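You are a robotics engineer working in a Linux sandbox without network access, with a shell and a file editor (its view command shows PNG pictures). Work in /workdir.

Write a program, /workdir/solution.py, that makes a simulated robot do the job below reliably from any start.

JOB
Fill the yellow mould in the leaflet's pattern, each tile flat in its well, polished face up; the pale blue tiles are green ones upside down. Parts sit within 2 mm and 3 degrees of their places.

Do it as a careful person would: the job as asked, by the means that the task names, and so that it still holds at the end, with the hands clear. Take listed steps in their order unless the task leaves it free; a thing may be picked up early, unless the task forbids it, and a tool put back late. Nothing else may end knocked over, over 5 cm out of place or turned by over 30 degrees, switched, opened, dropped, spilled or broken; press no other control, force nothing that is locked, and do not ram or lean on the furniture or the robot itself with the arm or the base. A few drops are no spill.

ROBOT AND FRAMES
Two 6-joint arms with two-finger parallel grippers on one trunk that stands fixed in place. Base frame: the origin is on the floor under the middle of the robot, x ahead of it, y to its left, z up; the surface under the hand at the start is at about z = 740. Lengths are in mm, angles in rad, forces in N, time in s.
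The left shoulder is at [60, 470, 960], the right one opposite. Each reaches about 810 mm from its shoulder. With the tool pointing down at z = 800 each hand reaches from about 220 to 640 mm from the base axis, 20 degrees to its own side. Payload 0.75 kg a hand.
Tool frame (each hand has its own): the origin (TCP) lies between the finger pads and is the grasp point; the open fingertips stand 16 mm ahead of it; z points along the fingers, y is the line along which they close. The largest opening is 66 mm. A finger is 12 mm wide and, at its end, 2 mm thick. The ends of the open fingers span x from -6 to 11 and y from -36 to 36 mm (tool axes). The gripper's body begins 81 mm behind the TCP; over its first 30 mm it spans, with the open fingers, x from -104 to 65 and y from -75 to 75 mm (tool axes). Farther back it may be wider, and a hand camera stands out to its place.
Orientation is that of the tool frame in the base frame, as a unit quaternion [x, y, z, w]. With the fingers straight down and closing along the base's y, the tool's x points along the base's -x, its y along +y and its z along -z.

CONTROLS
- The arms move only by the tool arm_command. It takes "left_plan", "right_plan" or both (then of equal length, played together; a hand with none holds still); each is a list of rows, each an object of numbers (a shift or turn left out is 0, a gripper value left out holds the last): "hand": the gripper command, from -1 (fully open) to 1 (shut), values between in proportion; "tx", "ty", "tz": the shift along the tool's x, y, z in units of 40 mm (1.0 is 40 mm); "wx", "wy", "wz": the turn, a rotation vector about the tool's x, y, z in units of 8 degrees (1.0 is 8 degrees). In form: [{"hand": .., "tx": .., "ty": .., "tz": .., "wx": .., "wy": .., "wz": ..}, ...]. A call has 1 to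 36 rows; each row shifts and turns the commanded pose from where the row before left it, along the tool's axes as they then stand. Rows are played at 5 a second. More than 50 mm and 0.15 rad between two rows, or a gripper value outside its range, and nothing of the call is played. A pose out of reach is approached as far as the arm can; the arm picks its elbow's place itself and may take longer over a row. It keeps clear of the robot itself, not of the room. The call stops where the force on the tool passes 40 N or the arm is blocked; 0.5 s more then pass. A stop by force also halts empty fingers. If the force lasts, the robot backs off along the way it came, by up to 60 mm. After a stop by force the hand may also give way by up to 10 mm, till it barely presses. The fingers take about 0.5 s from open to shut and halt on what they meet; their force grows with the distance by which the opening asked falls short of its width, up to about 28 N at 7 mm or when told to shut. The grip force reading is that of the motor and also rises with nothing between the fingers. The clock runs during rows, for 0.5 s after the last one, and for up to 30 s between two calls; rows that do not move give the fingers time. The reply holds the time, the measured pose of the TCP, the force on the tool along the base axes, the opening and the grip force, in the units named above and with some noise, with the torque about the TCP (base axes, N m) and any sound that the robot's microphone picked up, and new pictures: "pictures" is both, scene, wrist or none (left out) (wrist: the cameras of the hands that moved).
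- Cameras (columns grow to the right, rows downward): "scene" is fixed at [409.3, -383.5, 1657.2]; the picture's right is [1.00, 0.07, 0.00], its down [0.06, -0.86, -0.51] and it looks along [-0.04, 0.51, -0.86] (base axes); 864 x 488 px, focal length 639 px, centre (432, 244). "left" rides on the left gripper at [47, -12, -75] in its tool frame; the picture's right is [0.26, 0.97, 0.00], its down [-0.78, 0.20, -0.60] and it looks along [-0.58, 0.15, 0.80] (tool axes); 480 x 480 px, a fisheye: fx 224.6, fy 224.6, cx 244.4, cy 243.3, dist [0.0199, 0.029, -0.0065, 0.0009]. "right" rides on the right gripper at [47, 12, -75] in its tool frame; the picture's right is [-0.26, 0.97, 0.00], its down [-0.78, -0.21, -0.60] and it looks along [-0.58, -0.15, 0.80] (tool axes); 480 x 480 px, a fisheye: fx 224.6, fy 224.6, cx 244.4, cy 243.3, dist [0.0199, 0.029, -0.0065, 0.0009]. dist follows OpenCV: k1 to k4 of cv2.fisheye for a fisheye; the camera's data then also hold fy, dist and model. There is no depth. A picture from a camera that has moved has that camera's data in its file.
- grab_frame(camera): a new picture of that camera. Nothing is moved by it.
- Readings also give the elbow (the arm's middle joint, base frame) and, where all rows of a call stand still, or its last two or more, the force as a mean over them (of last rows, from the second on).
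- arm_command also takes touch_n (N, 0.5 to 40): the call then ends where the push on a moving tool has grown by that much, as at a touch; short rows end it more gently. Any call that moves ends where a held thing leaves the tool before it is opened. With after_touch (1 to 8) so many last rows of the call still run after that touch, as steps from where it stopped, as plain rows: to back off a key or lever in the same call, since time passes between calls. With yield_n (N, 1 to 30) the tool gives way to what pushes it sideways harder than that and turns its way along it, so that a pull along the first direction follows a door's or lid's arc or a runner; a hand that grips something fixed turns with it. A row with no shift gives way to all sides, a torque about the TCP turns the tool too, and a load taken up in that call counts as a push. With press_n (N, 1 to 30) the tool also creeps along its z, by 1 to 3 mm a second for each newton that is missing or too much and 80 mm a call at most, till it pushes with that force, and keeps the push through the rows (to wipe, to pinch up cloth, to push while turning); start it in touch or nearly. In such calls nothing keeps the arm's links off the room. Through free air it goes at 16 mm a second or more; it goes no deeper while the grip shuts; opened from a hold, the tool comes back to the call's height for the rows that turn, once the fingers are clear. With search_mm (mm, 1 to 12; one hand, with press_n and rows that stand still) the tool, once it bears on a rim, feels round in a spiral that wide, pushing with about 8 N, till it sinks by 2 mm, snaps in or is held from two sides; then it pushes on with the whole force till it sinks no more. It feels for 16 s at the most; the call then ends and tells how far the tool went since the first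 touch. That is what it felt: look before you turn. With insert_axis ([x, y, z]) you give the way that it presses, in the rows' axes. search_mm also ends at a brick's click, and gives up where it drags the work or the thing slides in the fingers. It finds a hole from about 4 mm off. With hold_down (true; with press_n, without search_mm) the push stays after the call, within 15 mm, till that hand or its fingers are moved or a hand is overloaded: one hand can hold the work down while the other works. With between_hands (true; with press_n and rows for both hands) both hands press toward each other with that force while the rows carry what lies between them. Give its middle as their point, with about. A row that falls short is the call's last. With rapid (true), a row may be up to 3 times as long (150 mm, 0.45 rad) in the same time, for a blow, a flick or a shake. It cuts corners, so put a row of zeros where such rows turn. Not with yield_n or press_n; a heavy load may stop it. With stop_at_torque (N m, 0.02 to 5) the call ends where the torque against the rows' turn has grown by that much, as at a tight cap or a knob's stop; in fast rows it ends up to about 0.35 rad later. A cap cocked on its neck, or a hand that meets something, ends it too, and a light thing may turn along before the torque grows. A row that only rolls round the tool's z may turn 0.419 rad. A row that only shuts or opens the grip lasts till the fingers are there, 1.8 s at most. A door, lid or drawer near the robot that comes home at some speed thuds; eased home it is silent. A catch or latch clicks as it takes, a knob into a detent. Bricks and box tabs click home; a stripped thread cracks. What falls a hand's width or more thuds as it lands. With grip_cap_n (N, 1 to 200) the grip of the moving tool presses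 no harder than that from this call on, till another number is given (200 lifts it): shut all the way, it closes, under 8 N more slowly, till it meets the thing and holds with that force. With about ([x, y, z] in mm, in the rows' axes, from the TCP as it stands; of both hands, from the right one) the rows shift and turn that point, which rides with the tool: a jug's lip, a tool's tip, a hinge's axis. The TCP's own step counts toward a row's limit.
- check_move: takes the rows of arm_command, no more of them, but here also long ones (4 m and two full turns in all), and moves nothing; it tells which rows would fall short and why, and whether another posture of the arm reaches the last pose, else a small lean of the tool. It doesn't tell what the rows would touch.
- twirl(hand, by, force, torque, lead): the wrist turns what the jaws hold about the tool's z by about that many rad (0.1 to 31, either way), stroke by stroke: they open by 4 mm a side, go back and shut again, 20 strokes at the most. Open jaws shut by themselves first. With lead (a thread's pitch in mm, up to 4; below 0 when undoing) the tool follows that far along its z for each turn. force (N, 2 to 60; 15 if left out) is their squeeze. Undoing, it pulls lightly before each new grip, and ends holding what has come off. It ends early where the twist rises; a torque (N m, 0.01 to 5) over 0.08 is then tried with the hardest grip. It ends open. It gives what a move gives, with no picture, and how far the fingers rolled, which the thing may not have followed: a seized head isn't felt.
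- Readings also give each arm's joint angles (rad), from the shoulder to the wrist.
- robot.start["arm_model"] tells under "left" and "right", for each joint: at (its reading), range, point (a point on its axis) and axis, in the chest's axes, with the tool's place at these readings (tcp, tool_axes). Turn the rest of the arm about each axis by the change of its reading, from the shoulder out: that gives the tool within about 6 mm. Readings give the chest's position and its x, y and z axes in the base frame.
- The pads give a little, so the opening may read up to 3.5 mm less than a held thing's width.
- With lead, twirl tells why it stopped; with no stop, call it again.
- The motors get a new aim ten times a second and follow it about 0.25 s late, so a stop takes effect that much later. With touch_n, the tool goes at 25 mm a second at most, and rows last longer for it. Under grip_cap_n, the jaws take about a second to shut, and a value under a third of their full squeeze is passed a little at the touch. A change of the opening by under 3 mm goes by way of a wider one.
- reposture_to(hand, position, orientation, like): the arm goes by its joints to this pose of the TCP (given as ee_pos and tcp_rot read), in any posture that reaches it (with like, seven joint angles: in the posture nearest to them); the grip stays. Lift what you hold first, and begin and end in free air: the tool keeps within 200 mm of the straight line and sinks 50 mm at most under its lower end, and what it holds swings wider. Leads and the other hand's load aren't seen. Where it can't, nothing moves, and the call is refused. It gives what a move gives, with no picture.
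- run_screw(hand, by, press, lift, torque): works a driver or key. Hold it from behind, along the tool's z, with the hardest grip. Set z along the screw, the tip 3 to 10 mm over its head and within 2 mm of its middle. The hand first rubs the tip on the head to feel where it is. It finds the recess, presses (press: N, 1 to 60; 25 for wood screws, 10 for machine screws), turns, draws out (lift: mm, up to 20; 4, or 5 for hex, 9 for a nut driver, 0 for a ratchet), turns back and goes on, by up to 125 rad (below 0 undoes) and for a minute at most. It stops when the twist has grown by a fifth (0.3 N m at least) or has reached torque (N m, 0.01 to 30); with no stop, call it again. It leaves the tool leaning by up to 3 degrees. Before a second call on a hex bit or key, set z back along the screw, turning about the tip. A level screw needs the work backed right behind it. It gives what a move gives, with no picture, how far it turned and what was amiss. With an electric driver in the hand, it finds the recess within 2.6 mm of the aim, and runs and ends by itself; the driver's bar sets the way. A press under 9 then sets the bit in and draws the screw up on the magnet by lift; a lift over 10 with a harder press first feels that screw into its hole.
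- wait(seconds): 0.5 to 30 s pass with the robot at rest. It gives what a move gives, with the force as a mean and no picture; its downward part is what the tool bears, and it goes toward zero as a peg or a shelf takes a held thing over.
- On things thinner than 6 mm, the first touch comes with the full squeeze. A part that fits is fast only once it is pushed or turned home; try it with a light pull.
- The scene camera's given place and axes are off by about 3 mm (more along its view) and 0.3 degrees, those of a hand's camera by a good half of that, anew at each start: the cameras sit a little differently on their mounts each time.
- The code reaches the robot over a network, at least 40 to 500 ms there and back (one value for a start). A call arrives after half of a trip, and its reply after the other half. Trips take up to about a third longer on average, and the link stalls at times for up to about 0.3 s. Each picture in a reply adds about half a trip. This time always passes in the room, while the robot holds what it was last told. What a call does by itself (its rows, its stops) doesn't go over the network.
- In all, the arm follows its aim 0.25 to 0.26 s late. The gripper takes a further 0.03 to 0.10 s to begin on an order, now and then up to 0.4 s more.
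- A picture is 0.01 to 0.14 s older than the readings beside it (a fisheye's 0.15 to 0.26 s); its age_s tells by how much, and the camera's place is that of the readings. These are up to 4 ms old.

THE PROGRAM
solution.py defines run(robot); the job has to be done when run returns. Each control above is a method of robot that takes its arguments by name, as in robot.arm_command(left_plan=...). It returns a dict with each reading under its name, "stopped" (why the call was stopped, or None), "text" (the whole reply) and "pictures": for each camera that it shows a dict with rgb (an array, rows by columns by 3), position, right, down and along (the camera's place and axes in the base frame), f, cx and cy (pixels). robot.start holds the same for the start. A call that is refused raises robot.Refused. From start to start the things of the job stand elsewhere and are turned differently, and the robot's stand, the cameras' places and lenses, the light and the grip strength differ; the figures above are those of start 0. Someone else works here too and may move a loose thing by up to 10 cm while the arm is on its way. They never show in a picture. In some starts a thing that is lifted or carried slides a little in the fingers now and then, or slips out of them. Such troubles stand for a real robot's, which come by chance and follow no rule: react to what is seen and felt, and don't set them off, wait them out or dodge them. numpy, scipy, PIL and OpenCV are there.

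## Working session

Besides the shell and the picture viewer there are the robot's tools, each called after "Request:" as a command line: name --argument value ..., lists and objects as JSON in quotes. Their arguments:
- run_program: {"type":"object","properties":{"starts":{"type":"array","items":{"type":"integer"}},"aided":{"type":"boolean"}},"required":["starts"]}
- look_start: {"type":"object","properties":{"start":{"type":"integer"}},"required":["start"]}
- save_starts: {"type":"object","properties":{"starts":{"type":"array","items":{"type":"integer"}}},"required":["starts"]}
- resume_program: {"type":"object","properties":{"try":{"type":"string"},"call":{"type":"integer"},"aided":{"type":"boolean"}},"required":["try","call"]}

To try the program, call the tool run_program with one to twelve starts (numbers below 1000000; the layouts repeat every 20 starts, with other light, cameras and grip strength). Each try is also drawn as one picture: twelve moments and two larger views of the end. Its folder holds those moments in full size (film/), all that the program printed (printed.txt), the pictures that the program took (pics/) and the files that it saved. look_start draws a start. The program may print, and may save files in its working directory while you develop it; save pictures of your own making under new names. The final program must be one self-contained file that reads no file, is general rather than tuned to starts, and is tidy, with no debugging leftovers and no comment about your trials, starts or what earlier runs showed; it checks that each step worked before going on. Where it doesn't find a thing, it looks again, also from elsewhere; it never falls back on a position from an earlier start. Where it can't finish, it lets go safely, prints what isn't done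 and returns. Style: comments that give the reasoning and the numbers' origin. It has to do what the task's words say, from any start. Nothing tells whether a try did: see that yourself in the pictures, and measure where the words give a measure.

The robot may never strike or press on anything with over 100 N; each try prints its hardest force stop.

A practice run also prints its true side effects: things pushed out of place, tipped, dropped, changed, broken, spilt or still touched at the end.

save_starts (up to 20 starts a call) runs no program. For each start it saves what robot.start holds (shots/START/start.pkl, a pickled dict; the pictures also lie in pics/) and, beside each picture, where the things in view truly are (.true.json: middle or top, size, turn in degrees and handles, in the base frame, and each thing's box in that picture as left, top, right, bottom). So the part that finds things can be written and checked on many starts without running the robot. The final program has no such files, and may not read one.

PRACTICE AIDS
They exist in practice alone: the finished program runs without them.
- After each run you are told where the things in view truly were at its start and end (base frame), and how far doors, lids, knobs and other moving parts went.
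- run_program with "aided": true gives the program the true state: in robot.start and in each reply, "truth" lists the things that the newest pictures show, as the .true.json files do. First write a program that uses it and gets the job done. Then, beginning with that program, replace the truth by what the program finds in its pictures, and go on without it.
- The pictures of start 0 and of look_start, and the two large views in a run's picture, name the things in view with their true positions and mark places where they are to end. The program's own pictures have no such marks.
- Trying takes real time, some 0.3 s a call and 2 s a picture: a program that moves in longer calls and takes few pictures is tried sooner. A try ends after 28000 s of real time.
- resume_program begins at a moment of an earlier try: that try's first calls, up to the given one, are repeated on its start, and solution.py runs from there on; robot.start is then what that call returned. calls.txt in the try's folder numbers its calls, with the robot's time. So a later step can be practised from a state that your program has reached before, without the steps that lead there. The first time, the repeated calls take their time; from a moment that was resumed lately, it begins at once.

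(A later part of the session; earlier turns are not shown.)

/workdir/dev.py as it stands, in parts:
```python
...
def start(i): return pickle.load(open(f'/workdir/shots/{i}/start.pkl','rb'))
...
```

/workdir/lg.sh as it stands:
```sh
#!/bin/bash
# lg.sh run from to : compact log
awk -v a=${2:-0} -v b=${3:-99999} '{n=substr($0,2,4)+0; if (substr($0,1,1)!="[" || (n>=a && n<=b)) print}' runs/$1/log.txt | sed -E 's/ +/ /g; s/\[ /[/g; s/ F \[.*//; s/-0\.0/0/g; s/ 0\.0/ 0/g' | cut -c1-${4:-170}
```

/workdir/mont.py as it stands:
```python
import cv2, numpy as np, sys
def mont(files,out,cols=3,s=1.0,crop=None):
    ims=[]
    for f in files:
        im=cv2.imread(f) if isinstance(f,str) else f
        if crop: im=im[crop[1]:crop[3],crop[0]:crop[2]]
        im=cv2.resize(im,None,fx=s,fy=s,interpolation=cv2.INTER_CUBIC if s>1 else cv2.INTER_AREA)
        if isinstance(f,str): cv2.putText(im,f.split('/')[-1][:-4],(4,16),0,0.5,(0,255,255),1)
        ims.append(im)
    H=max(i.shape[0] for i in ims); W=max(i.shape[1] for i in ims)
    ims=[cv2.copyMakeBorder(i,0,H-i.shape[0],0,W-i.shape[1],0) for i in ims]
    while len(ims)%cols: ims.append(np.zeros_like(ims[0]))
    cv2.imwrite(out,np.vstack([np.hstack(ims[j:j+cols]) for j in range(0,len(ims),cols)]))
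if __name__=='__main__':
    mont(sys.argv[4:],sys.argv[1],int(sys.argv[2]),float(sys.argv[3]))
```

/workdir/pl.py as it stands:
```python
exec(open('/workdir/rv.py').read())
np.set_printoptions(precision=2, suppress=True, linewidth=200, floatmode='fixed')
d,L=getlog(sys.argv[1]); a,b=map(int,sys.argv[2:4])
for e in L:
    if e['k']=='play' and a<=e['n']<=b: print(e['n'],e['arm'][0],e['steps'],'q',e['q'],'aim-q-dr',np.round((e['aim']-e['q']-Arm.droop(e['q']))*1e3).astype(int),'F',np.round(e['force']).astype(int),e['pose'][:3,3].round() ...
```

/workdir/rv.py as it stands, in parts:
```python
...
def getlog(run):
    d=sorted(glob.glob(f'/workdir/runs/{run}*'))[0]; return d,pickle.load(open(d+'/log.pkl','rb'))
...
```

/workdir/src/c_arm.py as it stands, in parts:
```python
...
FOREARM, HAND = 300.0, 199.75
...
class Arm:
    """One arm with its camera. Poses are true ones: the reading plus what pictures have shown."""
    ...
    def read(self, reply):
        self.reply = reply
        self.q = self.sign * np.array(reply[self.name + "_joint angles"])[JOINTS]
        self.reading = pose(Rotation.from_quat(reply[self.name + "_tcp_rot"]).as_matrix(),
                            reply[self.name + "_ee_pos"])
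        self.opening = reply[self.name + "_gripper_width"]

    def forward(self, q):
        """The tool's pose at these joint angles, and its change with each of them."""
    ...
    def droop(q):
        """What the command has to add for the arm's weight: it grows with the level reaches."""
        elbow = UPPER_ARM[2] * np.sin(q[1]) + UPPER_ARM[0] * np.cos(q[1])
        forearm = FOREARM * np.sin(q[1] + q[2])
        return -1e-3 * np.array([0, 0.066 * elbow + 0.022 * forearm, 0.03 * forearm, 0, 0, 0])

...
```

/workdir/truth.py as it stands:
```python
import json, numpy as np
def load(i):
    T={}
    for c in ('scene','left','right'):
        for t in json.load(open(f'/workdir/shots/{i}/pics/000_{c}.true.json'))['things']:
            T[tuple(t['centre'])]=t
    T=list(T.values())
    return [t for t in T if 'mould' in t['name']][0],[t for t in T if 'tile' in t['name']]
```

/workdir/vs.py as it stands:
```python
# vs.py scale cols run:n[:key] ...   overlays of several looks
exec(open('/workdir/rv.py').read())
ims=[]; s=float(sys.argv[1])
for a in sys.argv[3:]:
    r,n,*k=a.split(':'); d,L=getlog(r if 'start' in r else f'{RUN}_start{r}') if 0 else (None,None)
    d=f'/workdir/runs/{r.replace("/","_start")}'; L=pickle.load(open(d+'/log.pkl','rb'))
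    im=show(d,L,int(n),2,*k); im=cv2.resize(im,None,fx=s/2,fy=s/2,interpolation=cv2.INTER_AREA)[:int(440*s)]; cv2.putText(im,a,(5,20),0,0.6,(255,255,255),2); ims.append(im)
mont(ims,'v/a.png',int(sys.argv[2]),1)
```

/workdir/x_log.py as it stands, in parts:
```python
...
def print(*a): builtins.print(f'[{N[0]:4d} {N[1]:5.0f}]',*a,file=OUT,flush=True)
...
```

View /workdir/v/a.png

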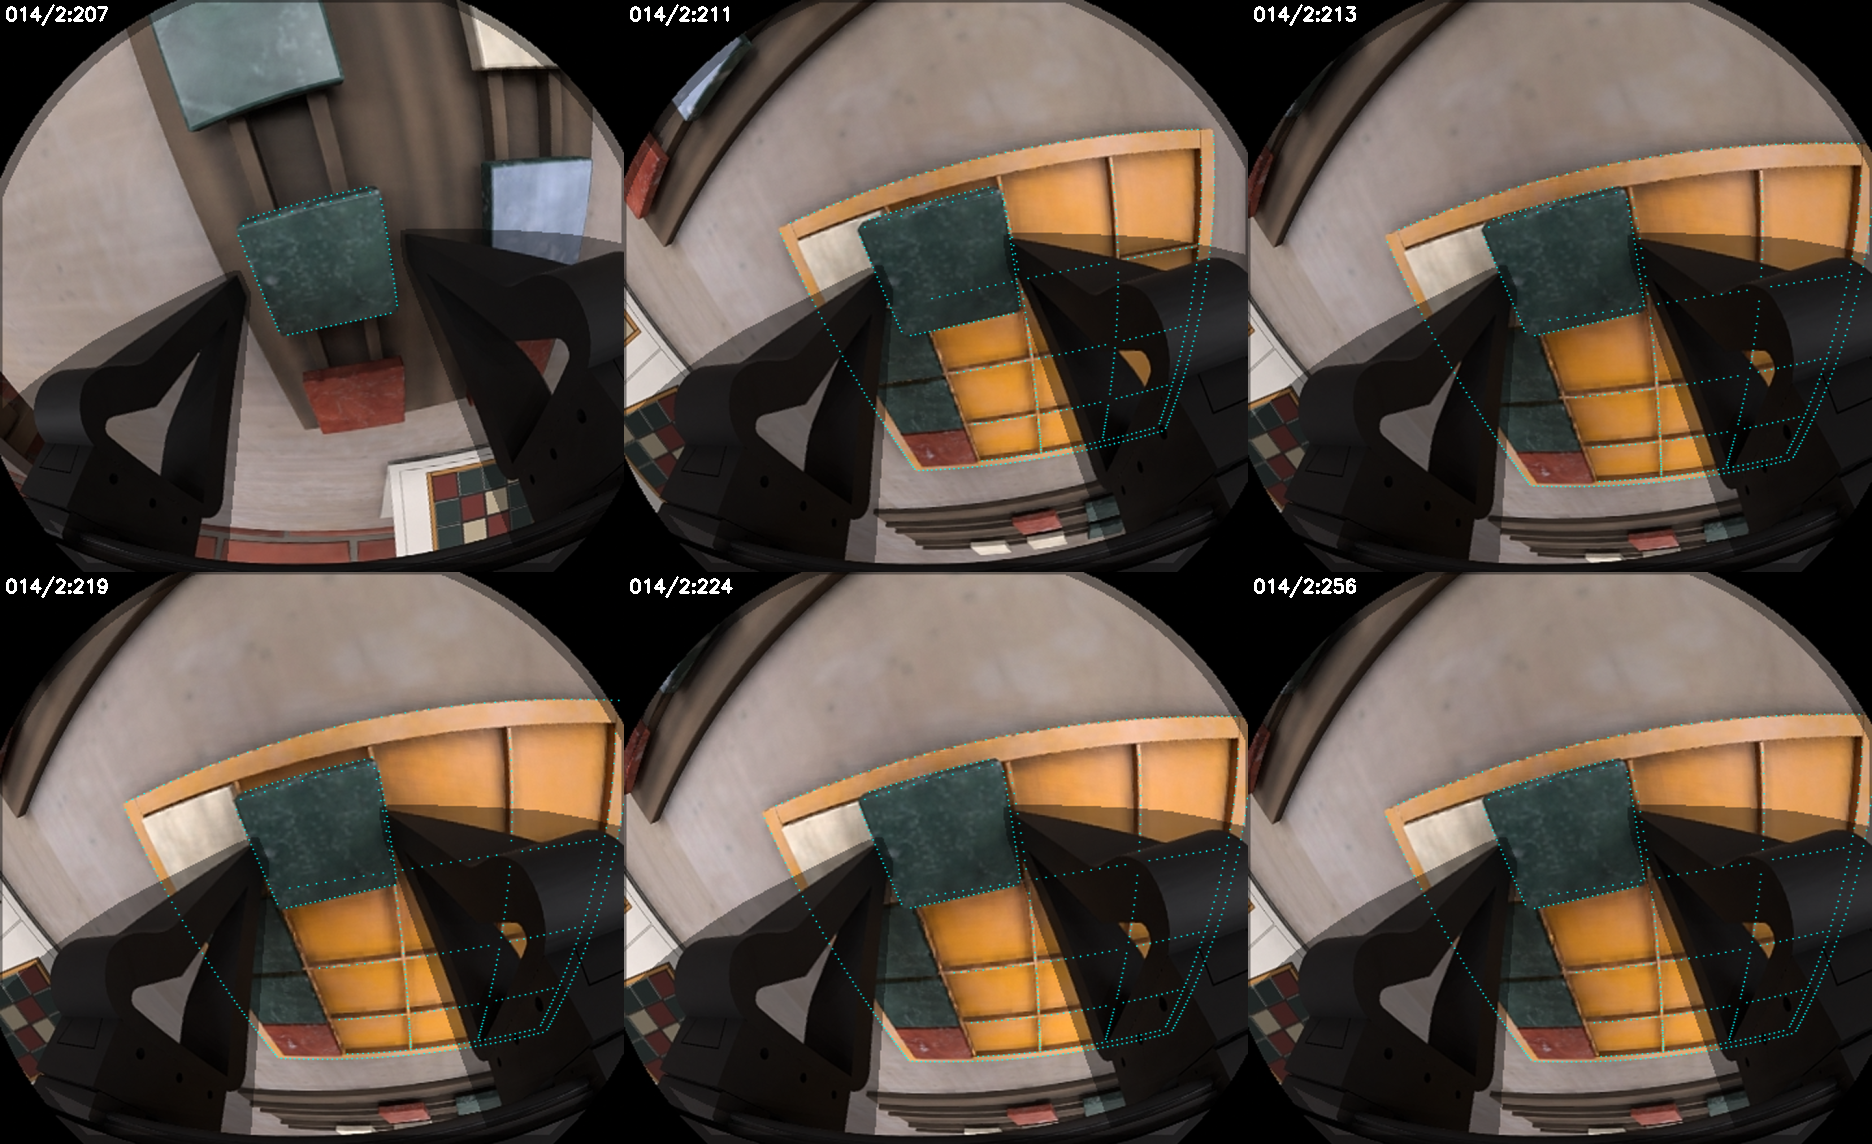

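```bash
cd /workdir; cat > t40.py <<'E'
exec(open('/workdir/rv.py').read())
np.set_printoptions(precision=1, suppress=True, linewidth=200, floatmode='fixed')
for d in sorted(glob.glob('/workdir/runs/014*')):
    L=pickle.load(open(d+'/log.pkl','rb'))
    for a in ('left','right'):
        P=[e for e in L if e['k']=='play' and e['arm']==a and e['steps']==1 and abs(e['q']-e['q0']).max()>0.002]
        if len(P)<15: continue
        o=f"{d[-8:]} {a[0]} {len(P):4d}"
        for j in range(3):
            rows=[(e['aim'][j]-e['q'][j]-Arm.droop(e['q'])[j],np.sign(e['q'][j]-e['q0'][j])) for e in P if abs(e['q'][j]-e['q0'][j])>0.003]
            r=np.array(rows); r[:,0]*=1e3
            up,dn=r[r[:,1]>0,0],r[r[:,1]<0,0]
            mad=lambda v:1.48*np.median(abs(v-np.median(v)))
            o+=f" | fr {(np.median(up)-np.median(dn))/2:5.1f} b {(np.median(up)+np.median(dn))/2:5.1f} s {mad(up):3.1f},{mad(dn):3.1f}"
        print(o)
E
python3 t40.py; python3 pl.py 014_start2 212 250
```

```text
4_start0 l  272 | fr   4.9 b  -0.2 s 3.6,2.8 | fr  13.1 b  -4.1 s 4.5,3.5 | fr   6.8 b  -2.4 s 4.3,5.2
4_start0 r   15 | fr   nan b   nan s nan,5.2 | fr  14.0 b  -1.2 s 10.5,0.4 | fr   5.8 b  -6.7 s 2.0,7.1
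_start17 l  264 | fr   4.1 b   0.6 s 2.4,5.2 | fr  13.3 b  -0.3 s 4.6,5.0 | fr   7.8 b  -5.9 s 7.7,9.8
_start17 r  158 | fr   3.9 b   7.0 s 5.4,5.9 | fr  12.3 b   7.4 s 11.9,12.6 | fr   7.2 b  -5.5 s 12.1,12.3
_start18 l  158 | fr   4.1 b   1.2 s 3.2,3.1 | fr  12.2 b  -4.0 s 6.2,5.5 | fr   9.4 b  -0.1 s 5.4,10.5
_start18 r   49 | fr   3.3 b   0.7 s 1.4,3.5 | fr  10.3 b  -0.2 s 3.7,7.0 | fr   4.4 b  -3.8 s 9.3,5.3
4_start2 l  193 | fr   4.6 b   1.3 s 2.9,3.0 | fr  13.6 b  -8.4 s 4.8,3.9 | fr   7.4 b  -0.4 s 7.7,9.8
4_start2 r  115 | fr   3.6 b  -2.9 s 3.4,1.4 | fr  13.8 b -10.2 s 2.6,4.8 | fr   5.4 b   8.6 s 9.3,7.3
4_start3 l  273 | fr   3.7 b   0.1 s 2.9,3.7 | fr  13.7 b   1.2 s 5.2,5.5 | fr   8.6 b  -9.4 s 7.9,8.7
4_start3 r   84 | fr   3.4 b   1.8 s 2.8,3.4 | fr  11.5 b   1.9 s 6.2,5.2 | fr   9.5 b  -5.8 s 8.8,9.0
4_start5 l  168 | fr   3.5 b   0.7 s 1.7,4.1 | fr  13.1 b  -3.2 s 3.1,4.1 | fr   7.7 b   0.0 s 6.4,9.2
4_start5 r  101 | fr   5.1 b   2.1 s 3.4,1.7 | fr  12.3 b  -1.6 s 4.2,3.6 | fr   5.9 b   2.7 s 3.5,6.6
4_start6 l  314 | fr   3.6 b   0.5 s 3.0,3.2 | fr  12.6 b   3.6 s 3.4,2.9 | fr   6.6 b -10.5 s 6.2,7.9
4_start6 r  117 | fr   4.4 b   0.1 s 2.4,1.7 | fr  12.7 b   3.2 s 4.4,4.7 | fr   6.2 b  -1.0 s 6.6,5.4
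4_start7 l  381 | fr   4.3 b  -0.5 s 2.7,4.1 | fr  14.5 b   1.1 s 9.8,7.2 | fr  10.9 b  -9.9 s 12.6,19.1
212 r 1 q [ 1.04  0.97  0.97 -0.15  1.22 -0.39] aim-q-dr [ 2  2  8  0 -1  6] F [2 3 1] [375.00  -5.00 775.00]
214 r 1 q [ 1.04  0.98  0.96 -0.15  1.21 -0.38] aim-q-dr [ 4  3  3  0 -5  1] F [ -7 -15   3] [376.00  -3.00 773.00]
215 r 1 q [ 1.04  0.98  0.96 -0.15  1.21 -0.38] aim-q-dr [ 3 -9 14  0 -2 -2] F [ 6  9 -2] [375.00  -4.00 771.00]
216 r 1 q [ 1.05  0.99  0.95 -0.15  1.22 -0.38] aim-q-dr [ 5  5  1  0 -3  5] F [ -8 -15   3] [372.00   0.00 773.00]
217 r 1 q [ 1.05  0.99  0.95 -0.15  1.22 -0.38] aim-q-dr [ 4  6 15  0 -3  4] F [5 7 5] [373.00   1.00 772.00]
218 r 1 q [ 1.05  0.99  0.95 -0.15  1.21 -0.37] aim-q-dr [-2  7 14  1  0  4] F [-2 -3  5] [372.00   0.00 771.00]
220 r 1 q [ 1.05  0.99  0.95 -0.15  1.22 -0.37] aim-q-dr [ -9 -24   7   4  -1  -6] F [ 9 15 -6] [372.00   0.00 773.00]
221 r 1 q [ 1.03  0.98  0.96 -0.15  1.22 -0.39] aim-q-dr [ -4 -29  20  -2  -5  -5] F [ 9 16 -6] [376.00  -6.00 773.00]
222 r 1 q [ 1.04  0.98  0.96 -0.15  1.22 -0.39] aim-q-dr [  1 -30  22   1  -8  -2] F [10 15 -6] [375.00  -5.00 774.00]
223 r 1 q [ 1.04  0.98  0.96 -0.15  1.23 -0.39] aim-q-dr [ -7 -30  24   4 -14  -2] F [ 8 16 -6] [376.00  -6.00 775.00]
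225 r 1 q [ 1.04  0.98  0.97 -0.15  1.21 -0.38] aim-q-dr [ 3  1 16 -2 -6  0] F [-1 -2  2] [374.00  -4.00 772.00]
226 r 1 q [ 1.04  0.98  0.96 -0.15  1.21 -0.38] aim-q-dr [-2  0  7 -3 -6 -3] F [ -7 -11   2] [375.00  -3.00 773.00]
227 r 1 q [ 1.04  0.98  0.97 -0.15  1.21 -0.38] aim-q-dr [-2  1 15 -4 -6  4] F [2 5 0] [374.00  -4.00 771.00]
228 r 1 q [ 1.05  0.99  0.94 -0.15  1.22 -0.38] aim-q-dr [ 1  1 12 -4 -9  6] F [-3 -7  2] [371.00   2.00 773.00]
229 r 1 q [ 1.05  0.99  0.95 -0.16  1.22 -0.37] aim-q-dr [-10   1  21  -1 -10   0] F [-1 -1  3] [371.00   1.00 771.00]
230 r 1 q [ 1.05  0.99  0.94 -0.15  1.22 -0.38] aim-q-dr [ -4  -2  21  -1 -10  -2] F [4 8 3] [372.00   1.00 771.00]
232 r 1 q [ 1.05  0.99  0.94 -0.15  1.23 -0.38] aim-q-dr [ -4 -33  24   0 -15  -5] F [ 3  4 -4] [371.00  -1.00 772.00]
233 r 1 q [ 1.04  0.98  0.96 -0.15  1.21 -0.39] aim-q-dr [ -7 -32  23   2  -6  -5] F [10 16 -5] [377.00  -6.00 773.00]
234 r 1 q [ 1.04  0.98  0.96 -0.15  1.22 -0.39] aim-q-dr [  0 -31  18   3 -12  -5] F [ 6  8 -6] [374.00  -5.00 775.00]
236 r 1 q [ 1.04  0.98  0.96 -0.15  1.20 -0.38] aim-q-dr [-4  3  6 -3 -2  1] F [1 2 1] [376.00  -1.00 775.00]
237 r 1 q [ 1.04  0.98  0.96 -0.15  1.21 -0.38] aim-q-dr [-4  6  5 -3 -2 -2] F [-5 -8  3] [376.00  -3.00 775.00]
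238 r 1 q [ 1.04  0.98  0.96 -0.15  1.22 -0.38] aim-q-dr [-5  4  9 -3 -7 -2] F [ -7 -12   3] [375.00  -4.00 773.00]
239 r 1 q [ 1.05  0.99  0.95 -0.15  1.22 -0.38] aim-q-dr [ 2  5  3 -2 -3  4] F [ -7 -15   3] [372.00   0.00 771.00]
240 r 1 q [ 1.05  0.99  0.95 -0.15  1.22 -0.38] aim-q-dr [-4  6  4 -2 -2  5] F [ -8 -14   3] [372.00   0.00 771.00]
242 r 1 q [ 1.05  0.99  0.95 -0.15  1.22 -0.38] aim-q-dr [ -4 -26  13  -2   0  -2] F [ 8 14 -6] [372.00  -0.00 773.00]
243 r 1 q [ 1.03  0.98  0.97 -0.15  1.22 -0.39] aim-q-dr [ -4 -25  14  -2  -2  -1] F [ 6 12 -6] [377.00  -8.00 772.00]
244 r 1 q [ 1.04  0.98  0.96 -0.16  1.22 -0.39] aim-q-dr [  4 -23   3   0  -1   3] F [ 7  9 -6] [375.00  -5.00 776.00]
246 r 1 q [ 1.04  0.98  0.96 -0.15  1.21 -0.38] aim-q-dr [ 6  9  2 -4 -2  2] F [-5 -7  3] [376.00  -3.00 775.00]
247 r 1 q [ 1.04  0.98  0.96 -0.15  1.21 -0.38] aim-q-dr [ 7  4  6 -6 -2 -1] F [ -8 -13   2] [376.00  -4.00 772.00]
248 r 1 q [ 1.05  0.99  0.96 -0.16  1.22 -0.38] aim-q-dr [ 0  0 23  3 -8 -1] F [1 0 3] [374.00  -4.00 770.00]
249 r 1 q [ 1.05  1.00  0.94 -0.16  1.22 -0.38] aim-q-dr [ 6 -2 13  1 -3  8] F [4 4 3] [373.00   0.00 770.00]
250 r 1 q [ 1.05  1.00  0.94 -0.16  1.22 -0.38] aim-q-dr [  7 -24  22   2  -2   4] F [11 17 -5] [373.00  -1.00 768.00]
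numpy/_core/fromnumeric.py:3860: RuntimeWarning: Mean of empty slice.
  return _methods._mean(a, axis=axis, dtype=dtype,
numpy/_core/_methods.py:144: RuntimeWarning: invalid value encountered in scalar divide
  ret = ret.dtype.type(ret / rcount)
```

```bash
cd /workdir; ls runs/014_start2 | head -20; head -c 1200 runs/014_start2/calls.txt; cat > t41.py <<'E'
exec(open('/workdir/rv.py').read())
import matplotlib
E
python3 -c "import matplotlib; print(matplotlib.__version__)"; cat dev.py
```

```text
calls.txt
film
film.png
log.pkl
log.txt
pics
printed.txt
solution.py
1 5.7 s arm_command
2 7.6 s arm_command
3 7.8 s grab_frame
4 9.2 s arm_command
5 10.4 s arm_command
6 11.7 s arm_command
7 13.3 s arm_command
8 13.5 s grab_frame
9 18.7 s arm_command
10 21.4 s arm_command
11 21.5 s grab_frame
12 26.8 s arm_command
13 28.9 s arm_command
14 29.0 s grab_frame
15 34.7 s arm_command
16 34.8 s grab_frame
17 36.4 s arm_command
18 37.7 s arm_command
19 39.0 s arm_command
20 40.2 s arm_command
21 40.4 s grab_frame
22 42.0 s arm_command
23 43.3 s arm_command
24 49.4 s arm_command
25 49.5 s grab_frame
26 51.3 s arm_command
27 52.9 s arm_command
28 54.2 s arm_command
29 55.5 s arm_command
30 59.8 s arm_command
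31 59.9 s grab_frame
32 65.3 s arm_command
33 68.0 s arm_command
34 68.2 s grab_frame
35 73.6 s arm_command
36 76.0 s arm_command
37 76.2 s grab_frame
38 86.2 s arm_command
39 86.4 s grab_frame
40 87.9 s arm_command
41 89.1 s arm_command
42 89.2 s grab_frame
43 90.9 s arm_command
44 92.2 s arm_command
45 94.3 s arm_command
46 94.4 s grab_frame
47 97.1 s arm_command
48 98.3 s arm_command
49 98.5 s grab_frame
50 100.4 s arm_command
51 100.6 s grab_frame
52 102.7 s arm_command
53 104.0 s arm_command
54 105.2 s arm_command
55 106.5 s arm_command
56 106.6 s gimport pickle, json, glob, sys, time
for f in sorted(glob.glob('/workdir/src/[a-y]_*.py')): exec(compile(open(f).read(),f,'exec'))
np.set_printoptions(precision=2, suppress=True, linewidth=170)
from mont import mont
from truth import load
def start(i): return pickle.load(open(f'/workdir/shots/{i}/start.pkl','rb'))
def loadpic(f):
    d=json.load(open(f[:-4]+'.json')); d['rgb']=cv2.imread(f)[...,::-1].copy(); return Picture(d)

def overlay(pic,things,s=2,tiles=()):
    im=pic.rgb[...,::-1]*(0.6+0.4*pic.usable[...,None]); im=cv2.resize(im.astype(np.uint8),None,fx=s,fy=s,interpolation=cv2.INTER_CUBIC)
    for t in things:
        r=outline(t,apply(inv(t.T),pic.T[:3,3])); P=apply(t.T,r[:,:3]); k=~hidden(P,pic.T[:3,3],[x for x in tiles if x is not t])
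        for u in pic.pixels(P[k]): cv2.circle(im,tuple(int(((a+.5)*s-.5)*16) for a in u),10,(255,255,0),-1,cv2.LINE_AA,4)
    return im
def logpic(e,s=0):
    p=Picture(start(s)['pictures'][e['arm']]); p.rgb=e['rgb'].astype(np.float32); p.T=e['cam']; p.table=e['table']; p.hide_gripper(e['mount'],e['opening']); return p
def crop(pic,thing,z=4,r=85,things=None,gain=1.0,tiles=()):
    u=pic.pixels(thing.T[:3,3]); im=overlay(pic,things if things is not None else [thing],z,tiles)
    im=cv2.copyMakeBorder(im,r*z,r*z,r*z,r*z,0); x,y=(np.clip(u,0,479)*z).astype(int)
    return np.clip(im[y:y+2*r*z,x:x+2*r*z]*float(gain),0,255).astype(np.uint8)Traceback (most recent call last):
  File "<string>", line 1, in <module>
    import matplotlib; print(matplotlib.__version__)
    ^^^^^^^^^^^^^^^^^
ModuleNotFoundError: No module named 'matplotlib'
```

```bash
cd /workdir; cat > t41.py <<'E'
exec(open('/workdir/rv.py').read())
np.set_printoptions(precision=2, suppress=True, linewidth=200, floatmode='fixed')
class R:
    def __init__(s,i): s.start=start(i)
arms={n:Arm(R(2),n) for n in ('left','right')}
for run,a in (('014_start2','right'),('014_start2','left'),('014_start5','left'),('014_start5','right'),('014_start3','left')):
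    d,L=getlog(run); A=arms[a]
    P=[e for e in L if e['k']=='play' and e['arm']==a and e['steps']==1 and abs(e['q']-e['q0']).max()>0.002]
    rows=[]
    for e in P:
        T,J=A.forward(e['q']); F=np.array(e['force']); w=T[:3,3]-HAND*T[:3,2]
        # torque as if the force acted at the wrist
        Jw=np.array([J[:3,j]+np.cross(J[3:,j],w-T[:3,3]) for j in range(3)])
        rows.append(np.r_[(e['aim']-e['q']-Arm.droop(e['q']))[:3]*1e3,Jw@F/1e3,(e['q']-e['q0'])[:3]*1e3,e['n']])
    r=np.array(rows); o=run+a
    for j in range(3):
        x,y=r[:,3+j],r[:,j]; k=abs(y-np.median(y))<40
        c=np.polyfit(x[k],y[k],1); res=y-np.polyval(c,x); up=r[:,6+j]>3; dn=r[:,6+j]<-3
        o+=f"\n   j{j} slope {c[0]:.2f} off {c[1]:.1f} res {res[k].std():.1f} lag1 diff {1.48*np.median(abs(np.diff(res)))/1.414:.1f}  tau up {np.median(x[up]):.1f}+-{x[up].std():.1f} dn {np.median(x[dn]):.1f}+-{x[dn].std():.1f}"
    print(o)
    if run=='014_start2' and a=='right': print(r[(r[:,-1]>211)&(r[:,-1]<250)].round(1))
E
python3 t41.py
```

```text
014_start2right
   j0 slope -6.35 off -2.4 res 4.0 lag1 diff 3.1  tau up -0.4+-0.2 dn 0.3+-0.4
   j1 slope -6.24 off -6.0 res 3.7 lag1 diff 3.8  tau up -1.4+-0.4 dn 3.0+-0.8
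   j2 slope -3.89 off 10.0 res 7.4 lag1 diff 4.1  tau up -0.7+-0.5 dn 0.9+-0.6
[[  2.50   1.90   8.40  -0.20  -0.70  -0.80  14.00   4.00  63.00 212.00]
 [  4.20   2.60   3.10  -1.00  -1.90   0.90   0.00   9.00  -9.00 214.00]
 [  2.70  -8.60  13.90  -0.30   1.00  -0.70   2.00   0.00   5.00 215.00]
 [  5.10   5.20   0.70  -0.60  -1.90   0.90   7.00   7.00 -17.00 216.00]
 [  3.70   6.00  15.20  -0.30  -2.90  -2.40   2.00   0.00   0.00 217.00]
 [ -2.00   6.80  13.60   0.10  -2.70  -1.00   0.00   0.00   2.00 218.00]
 [ -9.40 -24.20   6.90  -0.10   3.30  -0.30   0.00  -2.00   0.00 220.00]
 [ -4.30 -29.20  20.00   0.30   3.40  -0.40 -16.00  -5.00  10.00 221.00]
 [  1.30 -30.10  21.80  -0.50   3.80  -0.10   7.00  -2.00   0.00 222.00]
 [ -7.00 -30.40  23.60   0.60   3.30  -0.40  -4.00  -2.00   0.00 223.00]
 [  3.50   0.50  15.50  -0.30  -0.90  -0.20   4.00   0.00   9.00 225.00]
 [ -2.30  -0.10   7.40   0.40  -1.30   0.80   0.00   2.00  -7.00 226.00]
 [ -2.40   0.60  15.30   0.40  -0.20  -0.70   0.00   0.00   7.00 227.00]
 [  0.70   0.80  11.70  -0.40  -1.10   0.30  12.00  10.00 -28.00 228.00]
 [ -9.50   1.40  21.00   0.50  -1.90  -0.80  -2.00   0.00   7.00 229.00]
 [ -4.10  -2.00  21.20   0.10  -1.40  -1.60   0.00   4.00  -7.00 230.00]
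 [ -4.00 -32.90  24.20  -0.30   2.40   0.70   0.00   0.00   0.00 232.00]
 [ -6.80 -32.00  23.00  -0.50   3.10  -0.60 -15.00 -16.00  26.00 233.00]
 [  0.30 -30.80  17.90  -0.60   3.50   0.60   5.00  -3.00  -2.00 234.00]
 [ -4.20   3.00   6.30   0.20  -0.70  -0.60   0.00   0.00   0.00 236.00]
 [ -4.40   5.80   5.30   0.20  -1.90   0.10   0.00   0.00   0.00 237.00]
 [ -4.50   3.60   9.30   0.20  -1.90   0.60   0.00   5.00  -5.00 238.00]
 [  1.50   5.30   3.20  -0.60  -2.00   0.90   9.00   9.00 -10.00 239.00]
 [ -4.20   5.70   3.70   0.00  -1.60   1.00   0.00   1.00  -2.00 240.00]
 [ -4.10 -26.30  12.70  -0.10   3.40  -0.10   0.00  -1.00   0.00 242.00]
 [ -4.20 -25.00  13.90   0.60   3.40   0.10 -16.00 -11.00  21.00 243.00]
 [  3.90 -23.10   3.20  -0.80   3.70   0.60   5.00  -3.00  -5.00 244.00]
 [  5.80   8.70   2.40   0.20  -1.60   0.20   0.00   0.00   0.00 246.00]
 [  6.50   4.40   6.00  -0.20  -1.50   1.00   0.00   7.00  -4.00 247.00]
 [  0.20  -0.10  22.70  -0.50  -1.50  -0.70   7.00   5.00  -2.00 248.00]
 [  6.30  -1.60  12.60  -1.00  -1.50  -1.30   2.00  10.00 -19.00 249.00]]
014_start2left
   j0 slope -11.77 off 0.3 res 4.4 lag1 diff 3.6  tau up -0.2+-0.4 dn 0.4+-0.4
   j1 slope -4.57 off -7.2 res 6.8 lag1 diff 3.4  tau up -1.5+-1.9 dn 2.8+-2.5
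   j2 slope -4.25 off -1.8 res 8.5 lag1 diff 5.0  tau up -1.2+-1.3 dn 1.3+-1.6
014_start5left
   j0 slope -6.54 off 0.8 res 3.4 lag1 diff 3.3  tau up -0.3+-0.2 dn 0.3+-0.3
   j1 slope -6.10 off -0.3 res 5.2 lag1 diff 3.2  tau up -1.4+-0.3 dn 2.8+-1.0
   j2 slope -5.02 off 1.7 res 7.1 lag1 diff 4.7  tau up -1.1+-0.7 dn 1.5+-0.5
014_start5right
   j0 slope -10.63 off 1.9 res 4.3 lag1 diff 3.6  tau up -0.2+-0.3 dn 0.2+-0.3
   j1 slope -5.98 off 1.8 res 4.8 lag1 diff 3.0  tau up -1.4+-0.4 dn 2.8+-0.5
   j2 slope -5.58 off 2.7 res 6.1 lag1 diff 3.6  tau up -0.9+-0.4 dn 1.2+-0.5
014_start3left
   j0 slope -6.87 off 0.0 res 4.0 lag1 diff 2.9  tau up -0.2+-0.3 dn 0.3+-0.3
   j1 slope -6.25 off 5.2 res 6.4 lag1 diff 3.2  tau up -1.5+-0.4 dn 2.9+-0.9
   j2 slope -5.16 off -7.7 res 9.3 lag1 diff 4.7  tau up -1.2+-0.7 dn 1.5+-0.4
```

```bash
cd /workdir; for s in 2 18 5 3; do echo == $s; python3 sm.py 014_start$s/ | sed -E 's/ H[0-9]+:\S*//g; s/ ![0-9]+[^]]*\]//g' | cut -c1-330; done
```

```text
== 2
 #3 recover #6 survey loose 16
14 29s (3, 0) cream cream left -5: g3.5 #25 trouble: the tile in the fingers isn't seen #25 recover #26 STOPPED stopped in row 3 (left hand): the held thing left the tool; th #26 trouble: stopped in row 3 (left hand): the held thing left the tool; t #26 recover #29 survey loose 16
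37 76s (3, 0) cream cream left -10: g4.9 . <-2.8,0.1,5.1|0.4> <-2.0,-2.5,4.7|-0.2> <-0.6,-0.6,-3.9|-0.3> M[0.2,0.9]
60 111s (3, 1) green green left 0: g4.0 . <-2.9,-2.4,4.7|0.3> <0.0,-0.2,-3.0|-0.3> M[0.3,0.1]
84 149s (3, 2) green green RELAY right 0: g4.5 #92 set_down
100 182s (3, 2) green green RELAY right 0: g4.6 #106 set_down
112 201s (3, 2) green blue right 0: g4.7 #119 hand_over g4.2 . <-2.8,-2.7,5.3|-0.2> <3.0,-0.2,-4.1|-0.8> <-1.5,-2.3,3.6|-0.2> <1.1,0.1,-3.8|-0.3> M[inf,inf] #156 straddle M[0.3,0.9]
180 302s (3, 3) red red left 0: g4.1 . <-3.5,-1.7,4.5|0.7> <0.6,0.1,-2.1|-0.9> M[0.3,0.2]
199 331s (2, 0) green green right 0: g3.4 . <-2.0,-2.9,2.7|0.4> <1.3,3.0,-1.3|-0.1> <-2.7,-3.9,1.9|-0.1> <1.7,4.1,-1.4|0.0> <-1.1,-2.8,2.4|0.2> <1.7,2.6,-1.2|0.0> <-2.3,-2.7,2.6|-0.0> <0.1,-2.0,-3.4|0.3> <-2.2,-2.8,1.7|-0.1> <2.1,3.6,-1.0|-0.0> <-2.2,-3.0,3.6|-0.2> <1.6,2.9,-1.0|-0.1> <-2.2,-2.1,3.4|-0.3> <-0.4,-0.6,-5.1|0.0> M[
289 442s (2, 1) cream cream left 0: g5.4 . <-3.4,-3.6,4.8|-0.0> <-0.3,-0.8,-3.3|0.5> M[0.4,0.3]
310 476s (2, 2) red red left 0: g3.0 . <-1.8,-1.9,3.4|0.1> <0.8,-0.4,-2.7|-0.1> M[0.1,0.4]
333 510s (2, 3) green green RELAY right 0: g4.6 #341 set_down
347 534s (2, 3) green blue right 0: g5.6 #353 hand_over g5.0 . <-1.1,-2.4,4.4|0.4> <0.6,0.1,-2.2|0.3> M[0.4,0.3]
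382 588s (1, 0) green green right 0: #385 trouble: the tile isn't seen #385 recover #388 survey #394 trouble: the rack isn't seen #394 recover #397 survey loose 8
407 643s (1, 0) green green left 0: #439 trouble: the fingers don't get to the tile #439 recover #442 survey loose 11
450 701s (1, 0) green green left 0: #460 trouble: the grip missed the tile #460 recover #463 survey loose 10
471 736s (1, 0) green green left 0: #503 trouble: the fingers don't get to the tile #503 recover #506 survey loose 11
514 794s (1, 0) green green left 0: g5.0 . <-3.8,-3.6,4.3|0.3> <0.1,-0.2,-4.4|0.5> M[0.4,0.2]
536 830s (1, 1) red red right -5: #551 trouble: the fingers don't get to the tile #551 recover #554 survey loose 14
563 872s (1, 1) red red right -5: #566 trouble: the tile isn't seen
== 18
 #3 recover #6 survey loose 16
14 30s (3, 0) cream cream left 0: g5.3 #24 trouble: the mould isn't seen #24 recover . . <-3.5,-4.0,4.9|0.2> <0.3,0.0,-3.5|0.0> M[0.5,0.8]
41 71s (3, 1) green green left 0: g4.1 . <-3.6,-3.8,3.2|0.3> <0.5,0.0,-3.3|-0.6> M[0.1,0.1]
63 102s (3, 2) green green left 0: g4.1 . <-4.1,-2.9,3.7|0.1> <1.4,-0.7,-1.7|-0.8> M[0.3,0.3]
86 132s (3, 3) red red left 0: g3.7 . <-3.5,-2.6,3.5|0.3> <1.0,0.0,-1.7|-0.3> M[0.4,0.3]
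110 162s (2, 0) green green right -20: g4.3 . . <-2.9,-0.5,5.6|0.2> <1.0,3.0,-1.2|0.0> <-1.7,-2.2,4.0|0.0> <1.5,2.6,-0.6|0.3> <-2.3,-3.1,3.1|-0.0> <-0.0,6.4,-3.3|-0.4> <-3.4,-2.5,2.9|-0.5> <1.0,2.3,-2.2|-0.2> M[2.1,0.3] #166 straddle M[0.2,0.5]
182 255s (2, 1) cream cream left 0: #184 trouble: the tile isn't seen #184 recover #187 survey loose 14
195 284s (2, 1) cream cream left 0: #207 trouble: the grip missed the tile #207 recover #210 survey loose 13
218 322s (2, 1) cream cream left 0: #247 trouble: the fingers don't get to the tile #247 recover #250 survey loose 12
258 375s (2, 1) cream cream left 0: #287 trouble: the fingers don't get to the tile #287 recover #290 survey loose 12
298 431s (2, 1) cream cream left 0: #330 trouble: the fingers don't get to the tile #330 recover #333 survey loose 13
341 493s (2, 1) cream cream left 0: #343 trouble: the tile isn't seen #343 recover #346 survey loose 12
354 522s (2, 1) cream cream left 0: #367 trouble: the tile isn't seen #367 recover #370 survey loose 12
378 570s (2, 1) cream cream left 0: #401 trouble: the grip missed the tile
== 5
 #0 recover #4 survey loose 16 #12 straddle #31 drawn [-122.1 29.7 0.0] [0.0 0.0 -0.6]
31 55s (3, 0) cream cream right -5: g4.5 . <-2.4,-1.4,3.1|0.1> <0.1,0.1,-3.1|-0.5> M[0.3,0.1]
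54 90s (3, 1) green green left 5: g5.5 . <-3.4,-1.4,2.7|0.5> <0.2,0.4,-3.5|-0.1> M[0.6,0.6]
73 126s (3, 2) green green left 0: g4.6 . <-1.8,-2.4,2.5|0.3> <0.0,-0.2,-4.5|-0.4> M[0.5,0.2]
95 161s (3, 3) red red left 0: g4.1 . <-2.5,-3.5,2.9|0.2> <0.2,-1.1,-3.7|-0.3> M[0.5,0.9]
115 186s (2, 0) green green right 0: g4.4 . <-1.4,-3.0,1.9|0.1> <0.3,0.6,-1.8|-0.1> M[1.0,0.1]
139 223s (2, 1) cream cream left 0: g4.7 . <-1.6,-2.2,2.3|-0.2> <0.2,0.0,-4.6|0.3> M[0.5,0.4]
161 258s (2, 2) red red left -15: g2.2 . <-1.4,-1.0,2.8|-0.7> <1.0,0.1,-2.6|0.7> M[0.5,0.7]
189 297s (2, 3) green green RELAY right 0: g4.5 #197 set_down
204 323s (2, 3) green blue right 0: g5.6 #210 hand_over g4.7 . <-2.3,-1.0,2.5|-0.1> <0.4,-0.0,-3.0|-0.3> M[0.3,0.7]
240 382s (1, 0) green green right 0: g3.6 . <-1.2,-2.5,1.5|-0.2> <-0.0,0.6,-3.3|-0.1> M[0.8,0.2]
265 419s (1, 1) red red right 0: g4.2 . <-2.3,-1.7,5.3|0.1> <0.1,0.4,-2.6|-0.0> M[0.6,0.5]
286 450s (1, 2) cream cream left 0: g5.0 . <-3.3,-3.5,4.8|0.3> <0.4,0.2,-3.1|0.2> M[0.5,0.5]
305 481s (1, 3) green blue right 0: g3.6 #314 hand_over g4.6 . <-2.9,-2.2,4.4|-0.3> <0.4,-0.1,-3.2|-0.0> M[0.5,0.8]
345 548s (0, 0) red red right -5: g4.3 . <-3.2,-0.9,3.6|0.2> <0.2,-0.3,-1.3|-0.1> M[inf,inf] #371 straddle M[0.5,0.1]
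387 611s (0, 1) green blue left 0: g4.5 . <-1.8,-1.7,3.5|-0.1> <0.2,0.0,-3.4|0.5> M[0.2,0.5]
408 641s (0, 2) green blue right 0: g4.8 #415 hand_over g5.8 . <-3.5,-2.4,4.3|0.3> <0.0,0.3,-1.9|0.3> M[0.6,1.0]
444 702s (0, 3) cream cream left 0: g4.9 . <-2.3,-4.1,2.2|-0.1> <0.4,0.0,-2.8|-0.4> M[0.2,0.3] #463 check_all #465 withdraw
== 3
 #0 recover #4 survey loose 16 #13 straddle #35 drawn [-62.4 18.9 0.0] [0.0 0.0 -0.4]
35 65s (3, 0) cream cream left -10: #37 trouble: the tile isn't seen #37 recover #40 survey loose 16
48 97s (3, 0) cream cream left -10: g4.1 . <-2.6,-2.5,2.8|0.0> <0.1,-0.2,-4.5|-0.2> M[0.8,0.7]
73 134s (3, 1) green green left 0: g3.9 . <-3.5,-3.0,4.7|0.1> <-0.5,-3.9,-1.2|-0.9> <-2.6,-2.7,4.1|0.3> <-0.1,-2.4,-2.7|-0.5> <-3.7,-2.2,4.2|-0.0> <0.1,-0.2,-4.5|-0.3> M[0.5,0.7]
116 192s (3, 2) green green left 0: g4.5 . <-4.0,-2.9,4.5|0.1> <-0.0,0.1,-3.4|-0.2> M[0.1,0.8]
137 223s (3, 3) red red left 0: g3.8 . <-3.5,-1.9,4.0|0.1> <0.1,-0.1,-3.3|-0.5> M[0.4,0.8]
157 253s (2, 0) green green left 0: g5.1 . <-2.6,-2.7,3.6|-0.0> <0.2,0.1,-4.4|0.9> M[0.4,0.7]
179 285s (2, 1) cream cream left 0: g5.2 . <-2.9,-4.1,5.4|0.0> <0.2,0.1,-4.1|0.3> M[0.6,0.6]
201 316s (2, 2) red red left -15: g2.8 . <-2.7,-2.0,3.5|0.3> <0.3,-0.2,-3.4|0.2> M[0.4,0.8]
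222 346s (2, 3) green green RELAY right 0: g4.9 #230 set_down
236 372s (2, 3) green green left -10: g3.3 . <-1.6,-1.7,2.3|-0.1> <0.3,0.0,-1.9|0.1> M[0.1,0.1]
255 403s (1, 0) green green RELAY right 0: g3.7 #267 set_down
273 432s (1, 0) green green left -10: g4.0 . <-2.5,0.2,2.1|0.0> <-2.9,-1.6,1.8|0.4> <0.1,0.2,-3.1|0.9> M[0.8,0.5]
297 468s (1, 1) red red RELAY right 15: g5.3 #311 set_down
318 512s (1, 1) red red left -10: g3.8 . <-0.7,-2.9,3.3|0.5> <1.4,1.0,-3.1|0.7> M[0.3,0.2]
339 546s (1, 2) cream cream left -10: g3.5 . <-3.0,-2.2,3.3|0.3> <0.4,-0.2,-2.6|0.2> M[0.5,0.4]
367 584s (1, 3) green blue right 0: g4.6 #377 hand_over g4.1 . <-1.6,-3.0,4.9|-0.2> <-0.7,0.2,-2.8|-0.1> M[0.9,0.6]
409 657s (0, 0) red red right -30: g1.8 . <-1.1,-3.4,-0.3|0.2> <-0.4,0.4,-2.0|0.7> M[2.6,1.2] #435 straddle M[0.2,0.3]
453 723s (0, 1) green blue right 0: g5.5 #462 hand_over g4.1 . <-2.2,-2.5,3.3|0.1> <0.1,-0.2,-4.3|0.7> M[0.1,0.4]
494 794s (0, 2) green blue right 0: g2.1 #503 hand_over #509 trouble: the tile isn't seen #509 recover . #515 hand_over g4.6 . <-1.7,-3.1,3.7|-0.2> <0.1,0.3,-2.2|-0.3> M[3.3,2.4] #550 straddle M[1.2,0.8]
566 928s (0, 3) cream cream RELAY right 0: g3.8 #576 set_down
583 956s (0, 3) cream cream left -10: g4.8 . <-2.6,-3.6,1.6|0.6> <0.5,-0.9,-2.1|0.4> M[0.3,0.5] #608 check_all #610 withdraw
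```

```bash
cd /workdir; python3 sm.py 014_start0/ 290 460 | sed -E 's/ H[0-9]+:\S*//g' | cut -c1-400; ./lg.sh 014_start0 335 430 140 | grep -v ' step '
```

```text
 M[0.1,0.1]
299 405s (2, 1) cream cream left 0: g4.2 . <-1.1,-3.3,2.7|0.1> <0.3,0.3,-1.8|0.5> M[0.3,0.5]
319 434s (2, 2) red red left 0: !321 red 30 0.83 [2.2 13.6 0.2] g3.9 . <-2.5,-3.7,4.1|0.0> <0.4,0.2,-1.9|0.1> <-3.7,-3.5,0.8|0.2> <-3.7,-3.7,0.9|0.2> #348 TEST release at [3.8 -3.6 5.3] 0.18471673553233992 M[inf,inf] #352 straddle M[0.8,0.3]
365 490s (2, 3) green blue right 0: g5.0 #373 hand_over g5.0 . <-1.8,-3.3,4.0|-0.4> <0.1,-0.3,-3.3|-0.0> !409 mould 0 0.66 [0.8 0.8 -0.8] <-2.6,-2.9,3.3|-0.1> !415 mould 0 0.68 [0.2 -0.1 -0.5] <-1.5,-2.9,2.6|-0.0> #415 TEST release at [1.3 -2.9 8.0] -0.15494955950906114 M[inf,inf] #419 straddle M[inf,inf] #431 straddle !440 mould 0 0.61 [0.1 -0.1 -0.1] !443 mould 0 0.59 [-0.0 0.2 -0.3] M[2.5,0.3] 
460 629s (1, 0) green blue right 0:
[339 460] match mould 0 0.95 [-0.7 0.5 0] [0.0 0 0.1]
[339 460] state [0.4 0.2] h -1.9 [-0.2 -0.3 0.1] depth 4.6
[346 468] match mould 0 0.92 [0.2 -0.3 -0.4] [0 0.1 0]
[346 468] state [-3.7 -3.5] h 0.8 [6.4 6.3 0.2] depth 4.6
[348 469] match mould 0 0.92 [0.2 0 0.1] [0.0 0 -0.1]
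[348 469] state [-3.7 -3.7] h 0.9 [6.4 6.3 0.2] depth 4.6
[348 469] TEST release at [3.8 -3.6 5.3] 0.18471673553233992
[348 469] let_go
[352 473] match mould 10 0.97 [0.1 0.4 -0.1] [0.1 0 -0.1]
[352 473] misfit [inf inf]
[352 473] straddle
[354 478] match mould 30 1.00 [-2.3 -0.9 -0.3] [-0.1 -0.1 0.1]
[357 482] match mould 0 0.97 [0 -0.1 0.4] [-0.1 0 0]
[360 485] match mould 0 0.96 [-0.1 0.1 -0.1] [0.0 0 -0.1]
[361 486] let_go
[365 490] match mould 10 1.00 [0.4 -0.3 -0.1] [0.1 0 0]
[365 490] misfit [0.8 0.3]
[365 490] fetch
[365 490] (2, 3) green blue False right 0
[365 490] pick
[367 502] grip
[368 502] match blue 30 0.94 [1.0 1.4 -1.8] [-0.2 0.1 0.1]
[371 505] match blue 0 0.74 [0.6 0.6 1.0] [-0.1 0 0]
[372 506] gripped 47.0 depth 5.0
[373 508] hand_over
[375 514] match blue held 0 0.90 [0.4 0 0.8] [-0.3 -0.2 -0.5]
[377 521] grip
[378 521] match shaded 30 0.79 [-1.9 -2.8 3.4] [2.0 0.1 -2.6]
[383 526] match shaded 0 0.86 [-0.2 0.9 -0.2] [-0.3 -0.1 1.7]
[384 528] gripped 46.7 depth 5.0
[384 528] let_go
[390 543] insert
[392 545] match mould 30 0.91 [5.5 1.7 0.2] [-0.7 0.9 0.3]
[392 545] state [3.3 -3.0] h 22.1 [0.5 -1.3 -0.2] depth 5.1
[395 548] match mould 0 0.90 [0.2 0.2 -0.1] [-0.1 -0.1 0.2]
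[395 548] state [-1.8 -3.3] h 4.0 [-0.1 0 -0.4] depth 5.1
[402 555] match green held 0 0.90 [0.1 0.1 -0.1] [0.1 -1.8 -0.2]
[402 555] match mould 0 0.91 [-0.6 0.2 0.1] [0 -0.2 -0.1]
[402 555] state [0.1 -0.3] h -3.3 [-0.4 -1.9 0] depth 5.0
[409 563] match mould 0 0.66 [0.8 0.8 -0.8] [0 0.8 0.3]
[409 563] state [-2.6 -2.9] h 3.3 [6.2 5.2 -0.1] depth 5.1
[415 570] match green held 0 0.84 [0 0.1 0.7] [0.4 -2.1 0.1]
[415 570] match mould 0 0.68 [0.2 -0.1 -0.5] [0.1 0.1 0]
[415 570] state [-1.5 -2.9] h 2.6 [6.3 4.0 0] depth 5.8
[415 570] TEST release at [1.3 -2.9 8.0] -0.15494955950906114
[415 570] let_go
[419 575] match mould 10 0.82 [-2.5 -0.1 -1.0] [-0.1 0 -0.8]
[419 575] misfit [inf inf]
[419 575] straddle
[421 580] match mould 30 0.93 [-2.9 -0.5 0.7] [0.2 -0.6 0.4]
[424 584] match mould 0 0.91 [0.2 0.3 0.1] [0.0 0.1 0.1]
[426 585] match mould 0 0.84 [-0.3 0.2 -0.3] [0.1 0 -0.1]
[427 587] let_go
```

```bash
cd /workdir; python3 vs.py 1.3 3 014/0:352 014/0:360 014/0:365 014/0:392 014/0:419 014/0:460
```

```text
(no output)
```

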